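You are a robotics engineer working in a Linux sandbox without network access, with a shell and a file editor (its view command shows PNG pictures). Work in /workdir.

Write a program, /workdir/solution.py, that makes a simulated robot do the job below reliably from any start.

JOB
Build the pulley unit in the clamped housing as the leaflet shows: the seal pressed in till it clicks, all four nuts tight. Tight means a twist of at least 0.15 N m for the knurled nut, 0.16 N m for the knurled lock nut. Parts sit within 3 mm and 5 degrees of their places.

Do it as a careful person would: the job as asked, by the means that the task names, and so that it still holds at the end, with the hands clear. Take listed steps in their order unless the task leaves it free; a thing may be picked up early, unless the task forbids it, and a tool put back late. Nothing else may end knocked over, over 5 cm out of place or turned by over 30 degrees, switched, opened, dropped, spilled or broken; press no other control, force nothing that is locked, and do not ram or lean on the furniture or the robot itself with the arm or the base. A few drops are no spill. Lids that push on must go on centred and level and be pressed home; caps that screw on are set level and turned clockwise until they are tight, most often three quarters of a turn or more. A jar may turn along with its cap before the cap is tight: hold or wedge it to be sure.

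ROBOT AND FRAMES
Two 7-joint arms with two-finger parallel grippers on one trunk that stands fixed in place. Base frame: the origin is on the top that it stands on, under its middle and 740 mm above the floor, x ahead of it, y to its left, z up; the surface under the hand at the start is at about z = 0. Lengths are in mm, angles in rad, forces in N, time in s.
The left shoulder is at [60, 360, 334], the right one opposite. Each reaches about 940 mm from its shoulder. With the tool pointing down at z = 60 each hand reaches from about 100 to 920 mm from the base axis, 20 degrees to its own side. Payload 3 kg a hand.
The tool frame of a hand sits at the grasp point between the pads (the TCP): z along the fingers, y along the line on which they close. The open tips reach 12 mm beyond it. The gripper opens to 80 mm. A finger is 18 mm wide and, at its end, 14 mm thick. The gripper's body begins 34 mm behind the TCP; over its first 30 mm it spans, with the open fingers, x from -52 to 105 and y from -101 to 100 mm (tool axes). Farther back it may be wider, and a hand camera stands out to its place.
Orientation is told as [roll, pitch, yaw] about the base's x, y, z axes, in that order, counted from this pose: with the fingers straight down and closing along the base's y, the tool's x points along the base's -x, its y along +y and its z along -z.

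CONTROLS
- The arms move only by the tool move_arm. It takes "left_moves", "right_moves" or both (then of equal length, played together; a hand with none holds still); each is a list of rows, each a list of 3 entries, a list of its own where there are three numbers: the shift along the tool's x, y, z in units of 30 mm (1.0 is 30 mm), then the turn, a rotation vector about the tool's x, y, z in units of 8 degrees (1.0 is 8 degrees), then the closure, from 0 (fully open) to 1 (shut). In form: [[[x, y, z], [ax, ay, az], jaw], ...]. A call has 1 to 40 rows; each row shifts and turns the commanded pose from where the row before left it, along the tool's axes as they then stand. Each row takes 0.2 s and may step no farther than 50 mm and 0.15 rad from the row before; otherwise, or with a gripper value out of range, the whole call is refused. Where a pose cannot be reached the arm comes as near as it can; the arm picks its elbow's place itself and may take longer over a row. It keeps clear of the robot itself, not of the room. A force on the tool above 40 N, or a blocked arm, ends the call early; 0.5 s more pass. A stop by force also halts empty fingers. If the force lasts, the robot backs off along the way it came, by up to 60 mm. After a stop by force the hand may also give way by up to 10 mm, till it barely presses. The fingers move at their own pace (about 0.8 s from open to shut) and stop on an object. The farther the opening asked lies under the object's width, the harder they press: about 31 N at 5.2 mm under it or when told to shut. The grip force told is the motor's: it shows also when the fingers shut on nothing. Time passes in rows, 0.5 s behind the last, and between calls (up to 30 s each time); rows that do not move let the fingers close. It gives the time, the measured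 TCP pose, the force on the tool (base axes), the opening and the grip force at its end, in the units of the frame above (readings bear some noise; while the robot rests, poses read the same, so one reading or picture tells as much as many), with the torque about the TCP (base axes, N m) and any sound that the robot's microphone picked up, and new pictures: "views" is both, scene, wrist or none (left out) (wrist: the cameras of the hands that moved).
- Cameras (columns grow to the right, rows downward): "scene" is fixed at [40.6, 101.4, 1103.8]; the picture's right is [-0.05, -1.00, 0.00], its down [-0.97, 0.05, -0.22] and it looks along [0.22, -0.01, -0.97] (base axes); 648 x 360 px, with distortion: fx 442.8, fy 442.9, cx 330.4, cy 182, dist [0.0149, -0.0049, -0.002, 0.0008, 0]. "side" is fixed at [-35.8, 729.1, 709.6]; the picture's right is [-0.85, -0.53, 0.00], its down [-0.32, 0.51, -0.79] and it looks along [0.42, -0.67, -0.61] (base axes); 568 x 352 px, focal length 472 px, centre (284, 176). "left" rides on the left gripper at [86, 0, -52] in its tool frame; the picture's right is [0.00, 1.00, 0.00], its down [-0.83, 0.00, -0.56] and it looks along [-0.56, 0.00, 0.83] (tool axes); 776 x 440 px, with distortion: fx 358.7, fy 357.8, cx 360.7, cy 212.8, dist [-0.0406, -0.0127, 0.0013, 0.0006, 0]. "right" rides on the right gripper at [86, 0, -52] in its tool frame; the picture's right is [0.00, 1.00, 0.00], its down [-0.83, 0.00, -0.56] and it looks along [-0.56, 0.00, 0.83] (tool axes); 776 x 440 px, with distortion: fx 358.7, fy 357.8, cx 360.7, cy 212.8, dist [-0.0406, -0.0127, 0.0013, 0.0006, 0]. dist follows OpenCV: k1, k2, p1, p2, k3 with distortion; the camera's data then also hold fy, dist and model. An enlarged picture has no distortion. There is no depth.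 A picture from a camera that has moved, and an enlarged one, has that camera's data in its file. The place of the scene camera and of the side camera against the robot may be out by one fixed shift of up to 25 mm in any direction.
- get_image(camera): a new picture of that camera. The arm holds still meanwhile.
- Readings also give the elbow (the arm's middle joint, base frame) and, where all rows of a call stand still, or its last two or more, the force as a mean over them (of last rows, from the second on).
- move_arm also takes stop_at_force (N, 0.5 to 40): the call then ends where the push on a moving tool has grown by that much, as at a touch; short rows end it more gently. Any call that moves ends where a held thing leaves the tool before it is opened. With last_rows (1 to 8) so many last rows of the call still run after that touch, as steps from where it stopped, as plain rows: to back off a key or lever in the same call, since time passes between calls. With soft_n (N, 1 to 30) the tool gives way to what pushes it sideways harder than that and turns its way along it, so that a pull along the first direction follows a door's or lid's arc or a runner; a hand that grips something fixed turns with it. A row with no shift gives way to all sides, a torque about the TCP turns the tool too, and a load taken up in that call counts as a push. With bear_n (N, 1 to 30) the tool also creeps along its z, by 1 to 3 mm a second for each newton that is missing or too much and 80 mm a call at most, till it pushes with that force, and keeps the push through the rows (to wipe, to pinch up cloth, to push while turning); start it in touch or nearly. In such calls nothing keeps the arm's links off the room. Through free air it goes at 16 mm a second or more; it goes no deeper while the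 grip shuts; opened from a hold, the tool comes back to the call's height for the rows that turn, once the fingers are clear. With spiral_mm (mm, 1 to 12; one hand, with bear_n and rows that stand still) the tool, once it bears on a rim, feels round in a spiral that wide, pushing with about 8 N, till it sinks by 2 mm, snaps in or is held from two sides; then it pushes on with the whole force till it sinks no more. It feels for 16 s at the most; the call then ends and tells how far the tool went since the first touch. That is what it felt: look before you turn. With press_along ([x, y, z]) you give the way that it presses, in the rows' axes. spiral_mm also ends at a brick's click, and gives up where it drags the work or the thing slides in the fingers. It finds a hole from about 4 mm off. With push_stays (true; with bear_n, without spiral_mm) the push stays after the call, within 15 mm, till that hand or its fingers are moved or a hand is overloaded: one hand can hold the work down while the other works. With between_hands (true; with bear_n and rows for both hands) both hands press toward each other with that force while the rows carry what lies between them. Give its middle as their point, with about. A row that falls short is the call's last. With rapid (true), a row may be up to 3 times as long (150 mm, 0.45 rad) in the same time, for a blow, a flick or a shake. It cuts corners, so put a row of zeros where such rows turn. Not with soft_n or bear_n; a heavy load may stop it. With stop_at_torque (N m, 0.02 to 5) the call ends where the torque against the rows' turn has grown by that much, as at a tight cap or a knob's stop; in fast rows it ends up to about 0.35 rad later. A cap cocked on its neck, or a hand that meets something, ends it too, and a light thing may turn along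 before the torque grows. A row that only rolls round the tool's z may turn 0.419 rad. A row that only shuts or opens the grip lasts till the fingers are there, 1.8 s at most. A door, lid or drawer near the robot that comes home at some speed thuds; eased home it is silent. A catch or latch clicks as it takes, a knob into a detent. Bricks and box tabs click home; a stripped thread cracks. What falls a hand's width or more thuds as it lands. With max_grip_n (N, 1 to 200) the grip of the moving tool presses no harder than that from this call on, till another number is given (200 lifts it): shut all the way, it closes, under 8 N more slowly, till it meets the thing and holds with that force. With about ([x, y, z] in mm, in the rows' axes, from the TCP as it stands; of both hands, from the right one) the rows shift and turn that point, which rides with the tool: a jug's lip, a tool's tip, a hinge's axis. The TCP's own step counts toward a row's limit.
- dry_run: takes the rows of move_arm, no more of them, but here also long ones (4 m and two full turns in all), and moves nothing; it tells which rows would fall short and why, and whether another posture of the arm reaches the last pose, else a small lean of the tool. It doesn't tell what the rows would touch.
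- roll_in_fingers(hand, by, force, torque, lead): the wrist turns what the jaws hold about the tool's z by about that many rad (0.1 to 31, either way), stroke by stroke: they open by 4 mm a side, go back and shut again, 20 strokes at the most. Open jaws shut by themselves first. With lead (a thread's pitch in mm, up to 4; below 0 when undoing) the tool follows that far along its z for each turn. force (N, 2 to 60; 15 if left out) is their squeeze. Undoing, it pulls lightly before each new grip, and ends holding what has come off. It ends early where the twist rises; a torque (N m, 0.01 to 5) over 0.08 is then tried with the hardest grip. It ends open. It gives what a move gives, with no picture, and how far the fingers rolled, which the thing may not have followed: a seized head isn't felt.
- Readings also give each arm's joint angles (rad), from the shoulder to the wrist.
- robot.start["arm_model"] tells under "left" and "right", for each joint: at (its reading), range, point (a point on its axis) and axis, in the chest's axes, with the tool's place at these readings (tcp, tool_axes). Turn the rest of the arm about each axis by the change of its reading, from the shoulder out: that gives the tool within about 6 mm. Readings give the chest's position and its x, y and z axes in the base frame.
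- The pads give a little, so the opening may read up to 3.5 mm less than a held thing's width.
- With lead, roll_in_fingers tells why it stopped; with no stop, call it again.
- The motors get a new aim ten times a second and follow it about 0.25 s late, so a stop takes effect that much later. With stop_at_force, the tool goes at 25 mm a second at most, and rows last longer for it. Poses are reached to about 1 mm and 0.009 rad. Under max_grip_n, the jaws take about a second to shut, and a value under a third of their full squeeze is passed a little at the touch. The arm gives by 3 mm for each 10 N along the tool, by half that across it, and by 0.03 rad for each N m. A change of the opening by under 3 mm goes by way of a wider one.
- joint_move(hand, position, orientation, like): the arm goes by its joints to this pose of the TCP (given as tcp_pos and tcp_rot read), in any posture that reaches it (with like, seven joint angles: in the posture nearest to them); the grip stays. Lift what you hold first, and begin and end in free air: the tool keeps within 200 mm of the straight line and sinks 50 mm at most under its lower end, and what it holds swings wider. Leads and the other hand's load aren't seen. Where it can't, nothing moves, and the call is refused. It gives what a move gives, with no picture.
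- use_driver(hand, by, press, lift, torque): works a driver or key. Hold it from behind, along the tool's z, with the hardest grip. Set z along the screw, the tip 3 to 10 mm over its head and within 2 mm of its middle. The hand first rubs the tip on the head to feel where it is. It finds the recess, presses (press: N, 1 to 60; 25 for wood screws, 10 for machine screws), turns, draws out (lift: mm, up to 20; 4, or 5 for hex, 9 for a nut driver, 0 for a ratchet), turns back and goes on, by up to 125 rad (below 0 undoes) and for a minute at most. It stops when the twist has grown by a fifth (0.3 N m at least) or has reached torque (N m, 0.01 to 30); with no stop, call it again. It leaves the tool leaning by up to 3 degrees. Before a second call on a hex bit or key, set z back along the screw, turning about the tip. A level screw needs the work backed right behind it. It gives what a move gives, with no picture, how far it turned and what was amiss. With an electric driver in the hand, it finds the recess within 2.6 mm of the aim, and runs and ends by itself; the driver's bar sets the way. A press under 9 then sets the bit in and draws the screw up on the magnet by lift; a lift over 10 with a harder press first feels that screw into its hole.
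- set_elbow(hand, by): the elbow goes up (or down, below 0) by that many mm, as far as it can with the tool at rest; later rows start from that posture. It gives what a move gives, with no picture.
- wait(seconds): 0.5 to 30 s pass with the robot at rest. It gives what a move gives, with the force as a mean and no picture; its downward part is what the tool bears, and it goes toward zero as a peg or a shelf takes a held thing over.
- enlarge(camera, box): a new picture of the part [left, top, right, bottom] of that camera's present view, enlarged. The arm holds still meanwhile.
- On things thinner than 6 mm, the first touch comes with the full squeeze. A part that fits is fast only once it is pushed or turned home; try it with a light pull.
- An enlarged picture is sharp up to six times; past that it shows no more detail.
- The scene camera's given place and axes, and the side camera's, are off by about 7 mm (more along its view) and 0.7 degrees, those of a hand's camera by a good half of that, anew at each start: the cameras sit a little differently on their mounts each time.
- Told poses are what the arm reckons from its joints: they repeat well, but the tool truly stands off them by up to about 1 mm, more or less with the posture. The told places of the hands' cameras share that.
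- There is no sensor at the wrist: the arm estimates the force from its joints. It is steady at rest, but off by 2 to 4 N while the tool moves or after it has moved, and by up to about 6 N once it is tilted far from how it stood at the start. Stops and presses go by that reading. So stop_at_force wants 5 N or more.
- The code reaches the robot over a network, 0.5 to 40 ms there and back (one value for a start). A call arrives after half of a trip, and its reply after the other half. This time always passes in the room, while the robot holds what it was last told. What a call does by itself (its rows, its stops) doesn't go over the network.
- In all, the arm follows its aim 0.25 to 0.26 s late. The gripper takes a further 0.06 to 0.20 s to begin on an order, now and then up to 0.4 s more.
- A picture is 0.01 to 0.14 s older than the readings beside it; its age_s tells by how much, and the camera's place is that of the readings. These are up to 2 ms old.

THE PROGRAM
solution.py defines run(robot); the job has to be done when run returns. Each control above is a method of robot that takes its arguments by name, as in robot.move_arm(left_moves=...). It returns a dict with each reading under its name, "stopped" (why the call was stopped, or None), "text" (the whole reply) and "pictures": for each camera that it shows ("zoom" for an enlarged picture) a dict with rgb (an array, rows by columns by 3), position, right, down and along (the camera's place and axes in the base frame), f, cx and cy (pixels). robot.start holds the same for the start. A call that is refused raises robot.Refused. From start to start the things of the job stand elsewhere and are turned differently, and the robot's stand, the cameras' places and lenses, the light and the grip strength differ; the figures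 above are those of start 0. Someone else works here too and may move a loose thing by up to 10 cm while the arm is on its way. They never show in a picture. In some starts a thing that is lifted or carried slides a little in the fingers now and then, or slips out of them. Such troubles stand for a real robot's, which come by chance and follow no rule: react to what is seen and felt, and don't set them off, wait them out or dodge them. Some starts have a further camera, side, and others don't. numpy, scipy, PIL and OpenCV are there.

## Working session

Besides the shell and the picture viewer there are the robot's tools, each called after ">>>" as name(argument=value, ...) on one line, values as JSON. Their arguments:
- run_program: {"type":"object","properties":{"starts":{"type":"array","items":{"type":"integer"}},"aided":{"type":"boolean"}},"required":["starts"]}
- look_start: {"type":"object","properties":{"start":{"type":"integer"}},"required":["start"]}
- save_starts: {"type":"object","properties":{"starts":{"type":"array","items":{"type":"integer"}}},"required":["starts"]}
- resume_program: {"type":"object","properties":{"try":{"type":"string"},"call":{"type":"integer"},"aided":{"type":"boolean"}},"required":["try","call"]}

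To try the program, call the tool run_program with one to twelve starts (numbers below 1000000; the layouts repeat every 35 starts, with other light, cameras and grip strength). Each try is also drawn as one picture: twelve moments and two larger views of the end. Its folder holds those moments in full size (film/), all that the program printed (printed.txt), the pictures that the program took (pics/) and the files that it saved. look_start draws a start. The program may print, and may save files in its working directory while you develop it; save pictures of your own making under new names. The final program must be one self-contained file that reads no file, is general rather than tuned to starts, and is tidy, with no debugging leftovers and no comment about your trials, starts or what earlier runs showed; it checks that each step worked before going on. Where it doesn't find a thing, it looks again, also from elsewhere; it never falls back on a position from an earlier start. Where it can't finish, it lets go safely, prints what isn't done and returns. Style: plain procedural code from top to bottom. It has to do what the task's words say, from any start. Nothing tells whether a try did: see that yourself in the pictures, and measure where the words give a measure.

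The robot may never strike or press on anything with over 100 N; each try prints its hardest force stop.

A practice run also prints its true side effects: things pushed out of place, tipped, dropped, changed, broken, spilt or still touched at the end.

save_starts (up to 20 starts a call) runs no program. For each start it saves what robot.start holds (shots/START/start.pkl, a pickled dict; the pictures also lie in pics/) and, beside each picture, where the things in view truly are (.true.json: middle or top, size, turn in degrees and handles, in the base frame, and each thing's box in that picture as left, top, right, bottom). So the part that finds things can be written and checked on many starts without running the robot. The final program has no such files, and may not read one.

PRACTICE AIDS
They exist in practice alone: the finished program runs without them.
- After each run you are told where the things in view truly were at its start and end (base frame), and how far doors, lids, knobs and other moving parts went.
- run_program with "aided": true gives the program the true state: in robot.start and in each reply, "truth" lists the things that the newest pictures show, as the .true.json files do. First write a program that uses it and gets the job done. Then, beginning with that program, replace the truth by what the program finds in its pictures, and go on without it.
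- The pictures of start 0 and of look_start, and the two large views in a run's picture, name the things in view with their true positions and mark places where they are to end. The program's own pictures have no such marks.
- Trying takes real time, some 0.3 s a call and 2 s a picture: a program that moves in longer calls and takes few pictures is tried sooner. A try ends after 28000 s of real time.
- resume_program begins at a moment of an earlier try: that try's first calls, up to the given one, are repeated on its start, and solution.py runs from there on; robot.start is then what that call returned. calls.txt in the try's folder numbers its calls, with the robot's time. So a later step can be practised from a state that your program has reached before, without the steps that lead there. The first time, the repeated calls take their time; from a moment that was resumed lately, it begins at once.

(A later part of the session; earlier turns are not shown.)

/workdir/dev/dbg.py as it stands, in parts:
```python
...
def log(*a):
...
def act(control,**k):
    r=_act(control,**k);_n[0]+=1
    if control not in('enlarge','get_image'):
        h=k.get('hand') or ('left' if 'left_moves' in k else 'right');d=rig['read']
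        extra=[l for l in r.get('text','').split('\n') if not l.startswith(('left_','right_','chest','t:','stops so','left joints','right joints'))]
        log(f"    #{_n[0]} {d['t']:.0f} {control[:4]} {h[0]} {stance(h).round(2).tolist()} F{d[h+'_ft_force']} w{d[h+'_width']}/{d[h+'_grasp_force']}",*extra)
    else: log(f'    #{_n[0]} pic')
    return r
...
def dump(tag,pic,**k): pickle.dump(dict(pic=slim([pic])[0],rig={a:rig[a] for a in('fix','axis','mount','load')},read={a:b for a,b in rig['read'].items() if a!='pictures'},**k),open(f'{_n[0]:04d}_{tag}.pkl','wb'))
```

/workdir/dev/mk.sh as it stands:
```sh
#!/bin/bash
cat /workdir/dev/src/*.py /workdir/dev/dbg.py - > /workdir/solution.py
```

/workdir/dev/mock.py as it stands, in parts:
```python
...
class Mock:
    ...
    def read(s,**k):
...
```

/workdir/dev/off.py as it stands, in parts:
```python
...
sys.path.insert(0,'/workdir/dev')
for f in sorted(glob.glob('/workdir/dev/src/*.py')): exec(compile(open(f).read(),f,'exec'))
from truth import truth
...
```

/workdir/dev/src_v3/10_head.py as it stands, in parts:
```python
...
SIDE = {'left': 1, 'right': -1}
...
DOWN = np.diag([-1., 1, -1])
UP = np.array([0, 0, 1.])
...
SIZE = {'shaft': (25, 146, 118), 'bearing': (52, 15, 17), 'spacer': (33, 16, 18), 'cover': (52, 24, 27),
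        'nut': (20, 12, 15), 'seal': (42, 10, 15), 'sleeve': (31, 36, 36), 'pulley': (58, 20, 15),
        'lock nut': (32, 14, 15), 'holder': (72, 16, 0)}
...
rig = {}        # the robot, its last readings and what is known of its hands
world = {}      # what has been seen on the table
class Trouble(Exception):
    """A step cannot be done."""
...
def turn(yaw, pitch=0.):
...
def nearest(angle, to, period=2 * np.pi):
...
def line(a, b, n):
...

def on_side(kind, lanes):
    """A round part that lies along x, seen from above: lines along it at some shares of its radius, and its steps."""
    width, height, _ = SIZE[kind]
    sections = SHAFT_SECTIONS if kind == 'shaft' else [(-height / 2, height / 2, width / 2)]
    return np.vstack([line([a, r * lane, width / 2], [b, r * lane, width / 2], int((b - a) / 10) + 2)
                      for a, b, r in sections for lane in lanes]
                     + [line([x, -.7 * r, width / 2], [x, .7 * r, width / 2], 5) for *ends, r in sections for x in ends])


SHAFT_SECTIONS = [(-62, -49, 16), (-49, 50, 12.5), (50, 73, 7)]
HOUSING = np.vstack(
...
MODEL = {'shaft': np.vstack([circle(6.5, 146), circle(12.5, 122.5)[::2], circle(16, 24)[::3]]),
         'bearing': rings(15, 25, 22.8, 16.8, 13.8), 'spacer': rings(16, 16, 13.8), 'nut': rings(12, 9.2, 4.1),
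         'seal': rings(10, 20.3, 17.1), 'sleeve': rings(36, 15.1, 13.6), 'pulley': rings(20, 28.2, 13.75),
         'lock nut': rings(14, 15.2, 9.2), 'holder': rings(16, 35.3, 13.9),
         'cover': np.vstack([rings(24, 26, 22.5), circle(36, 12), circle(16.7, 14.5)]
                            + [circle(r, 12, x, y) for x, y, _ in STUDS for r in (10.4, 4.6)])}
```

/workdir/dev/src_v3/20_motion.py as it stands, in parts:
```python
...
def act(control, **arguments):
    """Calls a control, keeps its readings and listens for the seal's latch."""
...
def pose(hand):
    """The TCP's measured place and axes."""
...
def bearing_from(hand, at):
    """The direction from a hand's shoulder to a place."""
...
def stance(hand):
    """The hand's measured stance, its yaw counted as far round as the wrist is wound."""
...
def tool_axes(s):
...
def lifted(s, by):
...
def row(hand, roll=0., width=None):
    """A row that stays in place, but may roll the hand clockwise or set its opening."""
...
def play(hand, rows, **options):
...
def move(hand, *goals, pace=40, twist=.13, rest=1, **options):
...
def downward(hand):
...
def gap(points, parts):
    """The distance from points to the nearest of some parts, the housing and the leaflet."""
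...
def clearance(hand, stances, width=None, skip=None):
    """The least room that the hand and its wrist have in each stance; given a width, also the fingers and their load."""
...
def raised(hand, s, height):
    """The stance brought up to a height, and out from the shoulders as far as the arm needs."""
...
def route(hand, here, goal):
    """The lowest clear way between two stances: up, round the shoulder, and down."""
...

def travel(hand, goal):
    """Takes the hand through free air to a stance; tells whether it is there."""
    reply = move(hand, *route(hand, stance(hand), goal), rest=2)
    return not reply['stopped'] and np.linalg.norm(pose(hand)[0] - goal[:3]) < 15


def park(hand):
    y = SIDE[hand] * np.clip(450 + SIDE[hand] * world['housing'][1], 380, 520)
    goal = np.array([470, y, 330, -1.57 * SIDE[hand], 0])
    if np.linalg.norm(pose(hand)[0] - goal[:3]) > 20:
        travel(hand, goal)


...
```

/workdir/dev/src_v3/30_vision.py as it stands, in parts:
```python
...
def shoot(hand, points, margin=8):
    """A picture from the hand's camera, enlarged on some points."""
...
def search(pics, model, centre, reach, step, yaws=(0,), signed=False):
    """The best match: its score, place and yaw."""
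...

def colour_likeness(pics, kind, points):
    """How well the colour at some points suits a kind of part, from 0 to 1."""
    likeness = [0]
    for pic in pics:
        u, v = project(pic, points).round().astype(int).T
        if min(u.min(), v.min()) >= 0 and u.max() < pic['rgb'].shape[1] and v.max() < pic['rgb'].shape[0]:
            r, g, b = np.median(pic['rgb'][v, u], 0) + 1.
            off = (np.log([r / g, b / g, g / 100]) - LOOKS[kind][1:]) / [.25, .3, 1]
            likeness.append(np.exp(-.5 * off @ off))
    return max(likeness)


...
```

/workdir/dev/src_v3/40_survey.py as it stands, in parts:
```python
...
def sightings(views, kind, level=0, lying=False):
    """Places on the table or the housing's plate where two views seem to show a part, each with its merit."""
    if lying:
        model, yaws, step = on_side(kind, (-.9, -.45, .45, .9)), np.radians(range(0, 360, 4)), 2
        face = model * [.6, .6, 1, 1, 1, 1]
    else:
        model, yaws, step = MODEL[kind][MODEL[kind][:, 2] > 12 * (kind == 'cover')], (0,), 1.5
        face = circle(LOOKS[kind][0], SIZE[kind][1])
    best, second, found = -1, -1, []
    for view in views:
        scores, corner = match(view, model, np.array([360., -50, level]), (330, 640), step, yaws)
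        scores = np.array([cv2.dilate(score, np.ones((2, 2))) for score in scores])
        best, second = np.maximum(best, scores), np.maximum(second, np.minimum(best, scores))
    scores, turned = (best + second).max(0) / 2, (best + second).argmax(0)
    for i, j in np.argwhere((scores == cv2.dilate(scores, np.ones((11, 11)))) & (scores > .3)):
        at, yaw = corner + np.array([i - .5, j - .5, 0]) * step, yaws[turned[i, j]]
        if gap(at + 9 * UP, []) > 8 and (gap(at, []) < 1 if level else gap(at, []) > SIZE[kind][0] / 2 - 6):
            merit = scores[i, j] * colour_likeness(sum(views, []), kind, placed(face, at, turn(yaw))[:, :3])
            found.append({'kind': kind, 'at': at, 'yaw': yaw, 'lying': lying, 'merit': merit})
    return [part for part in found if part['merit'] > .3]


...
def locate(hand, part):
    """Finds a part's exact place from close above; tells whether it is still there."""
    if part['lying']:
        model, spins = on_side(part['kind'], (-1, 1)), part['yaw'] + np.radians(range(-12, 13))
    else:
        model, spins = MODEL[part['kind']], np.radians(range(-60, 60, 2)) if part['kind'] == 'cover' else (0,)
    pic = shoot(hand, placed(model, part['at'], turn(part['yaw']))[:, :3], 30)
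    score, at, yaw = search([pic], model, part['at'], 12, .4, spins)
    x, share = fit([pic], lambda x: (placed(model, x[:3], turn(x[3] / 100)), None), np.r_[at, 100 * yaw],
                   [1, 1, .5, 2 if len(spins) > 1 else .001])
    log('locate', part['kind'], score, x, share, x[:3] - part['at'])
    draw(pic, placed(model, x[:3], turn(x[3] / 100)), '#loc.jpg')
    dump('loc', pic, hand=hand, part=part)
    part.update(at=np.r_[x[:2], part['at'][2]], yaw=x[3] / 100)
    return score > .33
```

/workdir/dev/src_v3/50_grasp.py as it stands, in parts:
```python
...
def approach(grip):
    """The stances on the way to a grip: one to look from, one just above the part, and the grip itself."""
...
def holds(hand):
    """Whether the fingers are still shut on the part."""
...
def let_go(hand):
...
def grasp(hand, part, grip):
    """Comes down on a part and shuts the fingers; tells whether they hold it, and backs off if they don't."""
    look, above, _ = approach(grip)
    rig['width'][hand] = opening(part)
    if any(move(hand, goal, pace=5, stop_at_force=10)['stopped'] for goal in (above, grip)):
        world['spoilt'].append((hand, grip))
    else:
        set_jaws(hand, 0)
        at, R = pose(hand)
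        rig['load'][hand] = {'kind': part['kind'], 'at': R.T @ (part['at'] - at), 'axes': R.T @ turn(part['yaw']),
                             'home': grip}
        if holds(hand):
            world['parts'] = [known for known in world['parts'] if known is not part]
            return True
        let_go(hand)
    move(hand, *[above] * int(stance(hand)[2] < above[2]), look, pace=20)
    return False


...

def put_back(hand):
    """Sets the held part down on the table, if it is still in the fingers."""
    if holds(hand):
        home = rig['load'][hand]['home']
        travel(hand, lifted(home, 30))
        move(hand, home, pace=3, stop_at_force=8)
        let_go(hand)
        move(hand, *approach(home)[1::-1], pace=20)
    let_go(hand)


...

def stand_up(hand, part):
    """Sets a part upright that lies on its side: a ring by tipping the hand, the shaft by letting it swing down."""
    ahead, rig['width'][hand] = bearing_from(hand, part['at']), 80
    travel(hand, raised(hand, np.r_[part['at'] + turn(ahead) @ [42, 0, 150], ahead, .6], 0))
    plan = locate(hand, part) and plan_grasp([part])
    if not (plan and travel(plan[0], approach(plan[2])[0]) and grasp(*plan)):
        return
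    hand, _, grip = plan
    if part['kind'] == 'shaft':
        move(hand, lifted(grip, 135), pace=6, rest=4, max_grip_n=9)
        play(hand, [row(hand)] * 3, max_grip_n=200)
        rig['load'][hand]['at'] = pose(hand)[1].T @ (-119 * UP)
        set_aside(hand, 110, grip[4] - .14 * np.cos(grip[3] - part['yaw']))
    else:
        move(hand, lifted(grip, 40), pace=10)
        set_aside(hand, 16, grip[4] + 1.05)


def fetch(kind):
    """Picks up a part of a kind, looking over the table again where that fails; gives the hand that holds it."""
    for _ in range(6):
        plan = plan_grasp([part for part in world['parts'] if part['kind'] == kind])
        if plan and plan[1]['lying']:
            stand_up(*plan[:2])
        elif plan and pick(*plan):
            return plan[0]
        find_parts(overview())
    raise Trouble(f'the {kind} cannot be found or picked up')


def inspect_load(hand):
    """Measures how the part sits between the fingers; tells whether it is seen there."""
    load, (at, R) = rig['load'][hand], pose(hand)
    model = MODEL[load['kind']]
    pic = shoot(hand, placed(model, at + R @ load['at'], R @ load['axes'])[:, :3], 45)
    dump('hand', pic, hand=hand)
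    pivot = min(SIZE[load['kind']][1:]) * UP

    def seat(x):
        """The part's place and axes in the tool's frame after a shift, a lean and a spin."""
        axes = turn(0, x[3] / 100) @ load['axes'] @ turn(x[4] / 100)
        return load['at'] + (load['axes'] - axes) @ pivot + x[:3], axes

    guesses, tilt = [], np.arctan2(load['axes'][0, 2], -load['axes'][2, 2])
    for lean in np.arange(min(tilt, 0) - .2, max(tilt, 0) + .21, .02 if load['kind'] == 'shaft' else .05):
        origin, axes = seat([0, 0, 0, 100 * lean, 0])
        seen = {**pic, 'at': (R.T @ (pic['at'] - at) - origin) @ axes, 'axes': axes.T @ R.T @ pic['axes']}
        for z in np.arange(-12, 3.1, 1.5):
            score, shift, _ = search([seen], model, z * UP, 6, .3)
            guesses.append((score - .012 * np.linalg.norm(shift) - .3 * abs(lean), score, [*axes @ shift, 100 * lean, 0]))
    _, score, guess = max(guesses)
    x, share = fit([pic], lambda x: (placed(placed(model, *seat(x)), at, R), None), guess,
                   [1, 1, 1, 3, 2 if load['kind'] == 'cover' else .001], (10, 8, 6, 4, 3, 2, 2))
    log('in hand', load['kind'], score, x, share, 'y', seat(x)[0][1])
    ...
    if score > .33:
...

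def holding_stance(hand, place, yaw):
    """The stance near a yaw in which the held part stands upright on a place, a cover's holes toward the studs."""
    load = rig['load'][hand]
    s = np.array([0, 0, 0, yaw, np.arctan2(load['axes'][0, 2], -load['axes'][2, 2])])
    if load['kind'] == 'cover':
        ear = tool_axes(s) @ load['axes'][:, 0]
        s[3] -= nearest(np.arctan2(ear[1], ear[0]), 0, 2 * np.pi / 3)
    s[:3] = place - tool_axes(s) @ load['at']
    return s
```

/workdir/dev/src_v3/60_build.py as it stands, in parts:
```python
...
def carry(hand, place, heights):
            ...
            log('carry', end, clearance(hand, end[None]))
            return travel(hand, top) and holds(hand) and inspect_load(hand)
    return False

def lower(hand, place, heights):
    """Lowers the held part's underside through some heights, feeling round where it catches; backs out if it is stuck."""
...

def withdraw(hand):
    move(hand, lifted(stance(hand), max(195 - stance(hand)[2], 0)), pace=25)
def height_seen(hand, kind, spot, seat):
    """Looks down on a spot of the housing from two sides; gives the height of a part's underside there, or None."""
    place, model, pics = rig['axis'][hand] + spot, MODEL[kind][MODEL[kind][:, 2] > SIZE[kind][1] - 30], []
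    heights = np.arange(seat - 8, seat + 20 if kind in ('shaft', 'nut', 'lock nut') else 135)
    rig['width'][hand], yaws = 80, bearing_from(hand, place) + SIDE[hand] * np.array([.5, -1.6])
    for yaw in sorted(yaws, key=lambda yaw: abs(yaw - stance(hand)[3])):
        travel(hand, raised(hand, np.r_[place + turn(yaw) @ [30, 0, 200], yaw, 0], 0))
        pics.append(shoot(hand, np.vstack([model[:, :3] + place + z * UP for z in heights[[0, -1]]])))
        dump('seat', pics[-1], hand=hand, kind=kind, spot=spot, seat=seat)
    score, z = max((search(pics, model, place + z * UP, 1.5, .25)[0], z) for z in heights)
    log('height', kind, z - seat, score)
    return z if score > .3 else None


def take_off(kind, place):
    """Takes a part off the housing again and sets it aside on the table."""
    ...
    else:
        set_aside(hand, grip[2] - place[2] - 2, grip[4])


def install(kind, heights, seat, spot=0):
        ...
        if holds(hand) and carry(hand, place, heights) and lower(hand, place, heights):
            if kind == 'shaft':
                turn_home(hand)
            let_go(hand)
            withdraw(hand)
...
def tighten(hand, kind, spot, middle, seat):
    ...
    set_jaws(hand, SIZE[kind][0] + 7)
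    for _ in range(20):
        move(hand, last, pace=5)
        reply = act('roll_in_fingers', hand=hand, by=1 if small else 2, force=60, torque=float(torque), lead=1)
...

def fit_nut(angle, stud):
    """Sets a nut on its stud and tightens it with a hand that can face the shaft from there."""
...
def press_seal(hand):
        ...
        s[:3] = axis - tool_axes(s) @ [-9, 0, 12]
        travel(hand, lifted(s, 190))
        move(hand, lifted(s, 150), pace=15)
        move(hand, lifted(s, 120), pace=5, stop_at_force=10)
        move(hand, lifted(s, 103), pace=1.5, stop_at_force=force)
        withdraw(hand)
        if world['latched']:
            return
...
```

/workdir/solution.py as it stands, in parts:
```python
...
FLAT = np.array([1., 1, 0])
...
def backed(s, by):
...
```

```bash
cd /workdir; python - <<'E'
import re
def sub(f,a,b):
    p='dev/src/'+f; s=open(p).read(); assert s.count(a)==1,(f,a,s.count(a)); open(p,'w').write(s.replace(a,b))
def between(f,a,b,new):
    p='dev/src/'+f; s=open(p).read(); i=s.index(a); j=s.index(b,i) if b else len(s); open(p,'w').write(s[:i]+new+s[j:])

# models
between('10_head.py','def on_side(','SHAFT_SECTIONS = ','''def on_side(kind):
    """A round part that lies along x, seen from above: some lines along it, and its steps."""
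    width, height, _ = SIZE[kind]
    sections = SHAFT_SECTIONS if kind == 'shaft' else [(-height / 2, height / 2, width / 2)]
    return np.vstack([line([a, r * lane, width / 2], [b, r * lane, width / 2], int((b - a) / 10) + 2)
                      for a, b, r in sections for lane in (-.9, -.45, .45, .9)]
                     + [line([x, -.7 * r, width / 2], [x, .7 * r, width / 2], 5) for *ends, r in sections for x in ends])


''')
sub('40_survey.py',"on_side(kind, (-.9, -.45, .45, .9))","on_side(kind)")
sub('40_survey.py',"on_side(part['kind'], (-1, 1))","on_side(part['kind'])")
sub('40_survey.py',"    return score > .33\n","    return score > (.38 if part['lying'] else .33)\n")

# travel
between('20_motion.py','def travel(','def park(','''def travel(hand, goal):
    """Takes the hand through free air to a stance; tells whether it is there."""
    for _ in range(3):
        reply = move(hand, *route(hand, stance(hand), goal), rest=2)
        if 'out of reach' not in reply['text']:
            break
    return not reply['stopped'] and np.linalg.norm(pose(hand)[0] - goal[:3]) < 15


''')

# vision
sub('30_vision.py','def colour_likeness(','''def level_seen(pics, model, place, heights):
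    """The height, of some, at which a model is seen over a place; None if it is not there."""
    score, z = max((search(pics, model, place + z * UP, 1.5, .25)[0], z) for z in heights)
    log('level', z, score)
    return z if score > .3 else None


def colour_likeness(''')

# holding
sub('50_grasp.py','''        rig['load'][hand] = {'kind': part['kind'], 'at': R.T @ (part['at'] - at), 'axes': R.T @ turn(part['yaw']),
                             'home': grip}
''','''        rig['load'][hand] = {'kind': part['kind'], 'at': R.T @ (part['at'] - at) * [1, 0, 1],
                             'axes': R.T @ turn(part['yaw'])}
''')
between('50_grasp.py','def put_back(','def stand_up(','''def holding_stance(hand, place, yaw):
    """The stance near a yaw in which the held part stands upright on a place, a cover's holes toward the studs."""
    load = rig['load'][hand]
    s = np.array([0, 0, 0, yaw, np.arctan2(load['axes'][0, 2], -load['axes'][2, 2])])
    if load['kind'] == 'cover':
        ear = tool_axes(s) @ load['axes'][:, 0]
        s[3] -= nearest(np.arctan2(ear[1], ear[0]), 0, 2 * np.pi / 3)
    s[:3] = place - tool_axes(s) @ load['at']
    return s


def set_aside(hand):
    """Sets the held part down on the emptiest spot in front of the hand's shoulder, if it is still in the fingers."""
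    if holds(hand):
        spots = np.array([[x, y * SIDE[hand], 0.] for x in range(380, 461, 20) for y in range(140, 381, 20)])
        ends = np.array([holding_stance(hand, spot, bearing_from(hand, spot)) for spot in spots])
        end = ends[(gap(spots, world['parts']) + 5 * np.minimum(clearance(hand, ends), 10)).argmax()]
        log('set aside', end)
        travel(hand, lifted(end, 30))
        move(hand, lifted(end, -9), pace=3, stop_at_force=8)
        let_go(hand)
        move(hand, *approach(end)[1::-1], pace=20)
    let_go(hand)


''')
between('50_grasp.py',"    if part['kind'] == 'shaft':\n        move(hand, lifted(grip, 135)",'def fetch(','''    if part['kind'] == 'shaft':
        move(hand, lifted(grip, 135), pace=6, rest=4, max_grip_n=9)
        play(hand, [row(hand)] * 3, max_grip_n=200)
        height, pitch = 119, grip[4] - .14 * np.cos(grip[3] - part['yaw'])
    else:
        move(hand, lifted(grip, 40), pace=10)
        height, pitch = 25, grip[4] + 1.05
    axes = (turn(0, pitch) @ DOWN).T
    rig['load'][hand].update(at=axes @ (-height * UP), axes=axes)
    set_aside(hand)


''')
between('50_grasp.py','def inspect_load(',None,'''def note_slide(hand):
    """Looks how far the held part has slid down between the fingers."""
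    load, (at, R) = rig['load'][hand], pose(hand)
    model, base = MODEL[load['kind']], at + R @ load['at']
    slide = level_seen([shoot(hand, model[:, :3] + base, 45)], model, base, range(-12, 3))
    if slide and slide < -2:
        load['at'] += R.T @ (slide * UP)
''')

# building
sub('60_build.py',"return travel(hand, top) and holds(hand) and inspect_load(hand)","return travel(hand, top) and holds(hand)")
between('60_build.py','def lower(','def withdraw(','''def sink(hand, place):
    """Lowers the held part's underside to a place, feeling round where it catches; tells whether it gets there."""
    goal = holding_stance(hand, place, stance(hand)[3])
    caught = move(hand, goal, pace=5, twist=.03, stop_at_force=10)['stopped']
    if caught and holds(hand) and stance(hand)[2] > goal[2] + 2.5:
        play(hand, [row(hand)] * 2, bear_n=8, spiral_mm=4, press_along=downward(hand))
        if stance(hand)[2] > goal[2] + 2.5:
            move(hand, np.r_[stance(hand)[:2], goal[2:]], pace=3, stop_at_force=7)
    return holds(hand) and stance(hand)[2] < goal[2] + 4


def turn_home(hand):
    """Turns the shaft to and fro on its socket under a light push; tells whether its square foot has dropped in."""
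    axis, seated = rig['axis'][hand], holding_stance(hand, 17 * UP, 0)[2]
    for sweep in (-1.7, 1.7, 0):
        yaw = stance(hand)[3]
        move(hand, holding_stance(hand, axis + 9 * UP, yaw), pace=1.5, stop_at_force=7)
        if sweep and holds(hand) and stance(hand)[2] > seated:
            foot = axis + (stance(hand)[2] - seated + 17) * UP
            move(hand, *[holding_stance(hand, foot, yaw + SIDE[hand] * by) for by in np.linspace(0, sweep, 18)[1:]],
                 twist=.051, bear_n=6, press_along=downward(hand), stop_at_torque=.15)
        if not holds(hand) or stance(hand)[2] < seated:
            break
    return holds(hand) and stance(hand)[2] < seated


def lower(hand, place, heights):
    """Lowers the held part through some heights over a place; where it is stuck or lost, the hand comes up again."""
    top, shaft = stance(hand)[2], rig['load'][hand]['kind'] == 'shaft'
    if not shaft:
        note_slide(hand)
    if all(sink(hand, place + z * UP) for z in heights) and (not shaft or turn_home(hand)):
        return True
    if not holds(hand):
        let_go(hand)
    move(hand, lifted(stance(hand), top - stance(hand)[2]), pace=10)
    return False


''')
between('60_build.py',"    heights = np.arange(seat - 8",'def take_off(','''    heights = np.arange(seat - 8, seat + 20 if kind in ('shaft', 'nut', 'lock nut') else 135)
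    rig['width'][hand], yaws = 80, bearing_from(hand, place) + SIDE[hand] * np.array([.5, -1.6])
    for yaw in sorted(yaws, key=lambda yaw: abs(yaw - stance(hand)[3])):
        travel(hand, raised(hand, np.r_[place + turn(yaw) @ [30, 0, 200], yaw, 0], 0))
        pics.append(shoot(hand, np.vstack([model[:, :3] + place + z * UP for z in heights[[0, -1]]])))
        dump('seat', pics[-1], hand=hand, kind=kind, spot=spot, seat=seat)
    log('height', kind, seat)
    return level_seen(pics, model, place, heights)


''')
sub('60_build.py',"        set_aside(hand, grip[2] - place[2] - 2, grip[4])\n","        set_aside(hand)\n")
sub('60_build.py',"""            if kind == 'shaft':
                turn_home(hand)
""","")
sub('60_build.py',"            put_back(hand)\n            find_parts","            set_aside(hand)\n            find_parts")
sub('60_build.py',"            put_back(hand)\n            park","            set_aside(hand)\n            park")
between('60_build.py',"    for _ in range(20):\n        move(hand, last",'def fit_nut(','''    for tried in range(60):
        move(hand, last, pace=5)
        reply = act('roll_in_fingers', hand=hand, by=1 if small else 2, force=60, lead=1,
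                    torque=float(max(torque - tried / 200, .19)))
        if 'torque asked for' in reply['text']:
            break
    withdraw(hand)
    height = height_seen(hand, kind, spot, seat)
    if 'torque asked for' not in reply['text'] or height is None or height > seat + 3:
        raise Trouble(f'the {kind} is not screwed down tight')


''')
sub('60_build.py',"""        travel(hand, lifted(s, 190))
        move(hand, lifted(s, 150), pace=15)
        move(hand, lifted(s, 120), pace=5, stop_at_force=10)
        move(hand, lifted(s, 103), pace=1.5, stop_at_force=force)
        withdraw(hand)
""","""        if travel(hand, lifted(s, 190)):
            move(hand, lifted(s, 150), pace=15)
            move(hand, lifted(s, 120), pace=5, stop_at_force=10)
            move(hand, lifted(s, 103), pace=1.5, stop_at_force=force)
        withdraw(hand)
""")
E
sed -i "s/F{d\[h+'_ft_force'\]} w/F{d[h+'_ft_force']} T{d[h+'_ft_torque'][2]} w/" dev/dbg.py; grep -n "ft_torque" dev/dbg.py | cut -c1-200; cat dev/odd.py; cat dev/mock_stubs.py; grep -n "" runs/027_start127/calls.txt | sed -n 72,80p | cut -c1-120
```

```text
14:        log(f"    #{_n[0]} {d['t']:.0f} {control[:4]} {h[0]} {stance(h).round(2).tolist()} F{d[h+'_ft_force']} T{d[h+'_ft_torque'][2]} w{d[h+'_width']}/{d[h+'_grasp_force']}",*extra)
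import sys,re
# odd.py run... : the unusual lines of logs, each with a little context
for run in sys.argv[1:]:
    L=[l.rstrip() for l in open(run+'/log.txt') if not re.match(r'    #\d+ pic$',l)]
    print('==',run)
    first=True;out=[]
    for i,l in enumerate(L):
        if l.startswith('EXPERIMENT'): break
        bad=l.startswith('lost') or 'out of reach' in l or 'blocked' in l or 'left the' in l or 'leaves' in l or 'thud' in l or 'pop' in l or 'crack' in l or 'exceed' in l
        if l.startswith('locate') and float(re.search(r' (-?\d\.\d+) \[',l).group(1))<.45: bad=True
        if l.startswith('in hand'):
            sc=float(re.search(r' (-?\d\.\d+) \[',l).group(1)); x=eval(re.search(r'\[.*?\]',l).group(0))
            if sc<.45 or max(map(abs,x[:3]))>3.2 or abs(x[3])>4: bad=True
        if 'stopped' in l and 'roll' not in l and 'as much as was asked' not in l: bad=True
        if bad: out.append(i)
    for i in out: print(re.sub(r'(\d)\.0\b',r'\1',L[i].strip().replace(', ',','))[:230])
import os
FULL=os.environ.get('FULL')
_locate,_inspect,_height,_fetch=locate,inspect_load,height_seen,fetch
def locate(hand,part):
    if FULL: _locate(hand,dict(part))
    return True
def inspect_load(hand):
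    if FULL: _inspect(hand)
    return True
def height_seen(hand,kind,spot,seat):
    global search
    S=search
    if not FULL: search=lambda pics,m,c,*a,**k:(.5,c,0)
    _height(hand,kind,spot,seat);search=S
    return seat
def fetch(kind):
    rig['robot'].kind=kind;return _fetch(kind)
_aside=set_aside
def set_aside(hand,*a):
    load=rig['load'][hand];_aside(hand,*a);world['parts'].append(dict(kind=load['kind'],at=load['home'][:3]*FLAT,yaw=0,lying=False,merit=1))
def find_parts(v): pass
def sift(p): return p
72:72 116.5 s move_arm
73:73 116.6 s dry_run
74:74 121.9 s move_arm
75:75 122.0 s enlarge
76:76 124.9 s move_arm
77:77 129.7 s move_arm
78:78 132.5 s move_arm
79:79 140.0 s move_arm
80:80 141.8 s move_arm
```

```bash
cd /workdir; cat dev/mock.py | head -90
```

```text
# kinematic stand-in for the robot: finds crashes and checks the planner. usage: mock.py layouts...
exec(open('/workdir/dev/off.py').read())
import truth as TT
draw=dump=experiment=lambda *a,**k:None;keep=lambda v:0
class Mock:
    class Refused(Exception): pass
    def __init__(s):
        s.start=pickle.load(open('/workdir/shots/0/start.pkl','rb'));s.t=0;s.calls=0;s.minroom=(99,)
        s.P={h:np.array(s.start[h+'_tcp_pos']) for h in HANDS};s.R={h:DOWN.copy() for h in HANDS};s.w={h:80 for h in HANDS};s.yaw={h:0 for h in HANDS}
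    def read(s,**k):
        d=dict(stopped=None,text='heard: snap\nthe twist at the wrist rose to the torque asked for',t=s.t,**k);s.calls+=1
        for h in HANDS:
            d[h+'_tcp_pos']=s.P[h].tolist();d[h+'_tcp_rot']=Rotation.from_matrix(s.R[h]@DOWN).as_euler('xyz').tolist();d[h+'_width']=s.w[h]
            d[h+'_joint angles']=[0]*6+[SIDE[h]*(s.yaw[h]-bearing_from(h,s.P[h]))];d[h+'_ft_force']=[0,0,0];d[h+'_grasp_force']=30
        return d
    def move_arm(s,**k):
        for h in HANDS:
            rows=k.get(h+'_moves',[]);assert len(rows)<=40
            for a,b,c in rows:
                b=np.radians(8)*np.array(b);assert np.linalg.norm(a)*30<=50 and 0<=c<=1,(a,c)
                assert np.linalg.norm(b)<=.15 or (np.linalg.norm(a)==0 and not b[:2].any() and abs(b[2])<=.419),b
                s.P[h]=s.P[h]+s.R[h]@a*30;s.R[h]=s.R[h]@Rotation.from_rotvec(b).as_matrix();s.t+=.2
                e=Rotation.from_matrix(s.R[h]@DOWN).as_euler('xyz');s.yaw[h]=nearest(e[2],s.yaw[h]);s.w[h]=80*(1-c) if c<1 else SIZE[s.kind][0]-1
                rel=SIDE[h]*(s.yaw[h]-bearing_from(h,s.P[h]))
                if not -3.65<rel<2.08: s.minroom=(-99,'wrist',h,s.P[h].round(),round(rel,2))
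                if 'housing' in world and np.linalg.norm((s.P[h]-world['housing'])[:2])>75 and s.P[h][2]<300:
                    near=min(world['parts'],key=lambda p:np.linalg.norm((p['at']-s.P[h])[:2]),default=None)
                    r=clearance(h,np.r_[s.P[h],s.yaw[h],e[1]][None],s.w[h],near if near and near['kind']==s.kind else None)[0]
                    if r<s.minroom[0]: s.minroom=(round(float(r),1),s.kind,h,s.P[h].round().tolist())
        return s.read()
    def dry_run(s,**k): return dict(text='')
    def roll_in_fingers(s,**k): return s.read()
    def wait(s,**k): return s.read()
    def enlarge(s,camera,box):
        m=rig['mount'][camera];A=s.R[camera]@m['axes'];k=776/(box[2]-box[0]);assert 0<=box[0]<box[2]<=776 and 0<=box[1]<box[3]<=440,box
        return s.read(pictures={'zoom':dict(rgb=np.random.randint(90,110,(440,776,3),np.uint8),position=s.P[camera]+s.R[camera]@m['at'],right=A[:,0],down=A[:,1],along=A[:,2],f=m['f']*k,cx=(m['centre'][0]-box[0])*k,cy=(m['centre'][1]-box[1])*k)})
HY={}
def layout(n):
    T=TT.truth(n);L=[t for t in T if t['kind']=='leaflet'][0];y0=np.radians(L['yaw']+90);world['leaflet']=[L['c']*FLAT+turn(y0)@[-96,0,0],y0]
    ho=[t for t in T if t['kind']=='holder'];H=pickle.load(open('/workdir/tmp/housings.pkl','rb'))[n]
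    world['housing']=np.r_[H,0.];rig['axis']={h:world['housing'] for h in HANDS};world['parts']=[]
    for t in T:
        k=t['kind'].replace('lock','lock nut')
        if k in SIZE:
            p=dict(kind=k,at=t['c']*FLAT,yaw=np.radians(t['yaw']),lying=k=='shaft' and t['c'][2]<50,merit=1)
            if p['lying']: p['yaw']+=np.pi/2
            if k=='cover': p['at']=p['at']+turn(p['yaw'])@COVER_OFF;p['yaw']+=COVER_YAW
            world['parts'].append(p)
COVER_OFF=np.array([0,-12.,0]);COVER_YAW=np.pi/2
exec(open('/workdir/dev/mock_stubs.py').read())
for n in map(int,sys.argv[1:]):
    robot=Mock();robot.kind='shaft';notes=[];t0=time.time()
    def log(*a):
        if a[0]=='grasp' and (abs(a[3][4])>.01 or a[5][0]<6): notes.append(f'{a[1][:3]} p{a[3][4]:.2f} r{a[5][0]:.0f}')
    survey=lambda:layout(n)
    run(robot);print(n,f'{robot.t:.0f}s',robot.calls,robot.minroom,*notes,f'cpu{time.time()-t0:.0f}',flush=True)
```

```bash
cd /workdir; cat > dev/mock_stubs.py <<'E'
import os
FULL=os.environ.get('FULL')
_locate,_slide,_height,_fetch=locate,note_slide,height_seen,fetch
def locate(hand,part):
    if FULL: _locate(hand,dict(part))
    return True
def note_slide(hand):
    if FULL: _slide(hand)
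def height_seen(hand,kind,spot,seat):
    global search
    S=search
    if not FULL: search=lambda pics,m,c,*a,**k:(.5,c,0)
    _height(hand,kind,spot,seat);search=S
    return seat
def fetch(kind):
    rig['robot'].kind=kind;return _fetch(kind)
_aside=set_aside
def set_aside(hand):
    load=rig['load'][hand];_aside(hand)
    if load:
        s=stance(hand);world['parts'].append(dict(kind=load['kind'],at=backed(s,-68)[:3]*FLAT,yaw=0,lying=False,merit=1));print('aside',world['parts'][-1])
def find_parts(v): pass
def sift(p): return p
E
sed -i "s/d\[h+'_ft_force'\]=\[0,0,0\]/d[h+'_ft_force']=d[h+'_ft_torque']=[0,0,0]/" dev/mock.py
(FULL=1 python dev/mock.py 12 2>&1 | tail -8) & python dev/mock.py 3 2>&1 | tail -8; wait
python - <<'E'
s=open('/workdir/dev/odd.py').read()
s=s.replace("""        if l.startswith('in hand'):
            sc=float(re.search(r' (-?\\d\\.\\d+) \\[',l).group(1)); x=eval(re.search(r'\\[.*?\\]',l).group(0))
            if sc<.45 or max(map(abs,x[:3]))>3.2 or abs(x[3])>4: bad=True
""","""        if l.startswith('level'):
            z,sc=map(float,l.split()[1:3]); seat=float(L[i-1].split()[-1]) if L[i-1].startswith('height') else 0
            if sc<.4 or abs(z-seat)>2.5: bad=True;L[i]+=' '+L[i-1][:30]
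        if l.startswith('set aside') or 'first touch' in l: bad=True
""")
open('/workdir/dev/odd.py','w').write(s)
E
dev/mk.sh </dev/null; python -m py_compile solution.py
```

```text
The pulley unit is built.
3 663s 275 (4.3, 'seal', 'right', [411.0, -165.0, 22.0]) cov p0.67 r29 nut p0.38 r38 pul p0.60 r25 cpu62
aside {'kind': 'shaft', 'at': array([420., 200.,   0.]), 'yaw': 0, 'lying': False, 'merit': 1}
The pulley unit is built.
12 714s 355 (8.5, 'spacer', 'left', [411.0, 82.0, 25.0]) nut p-0.15 r46 nut p0.60 r25 sea p0.07 r21 pul p0.07 r48 cpu70
```

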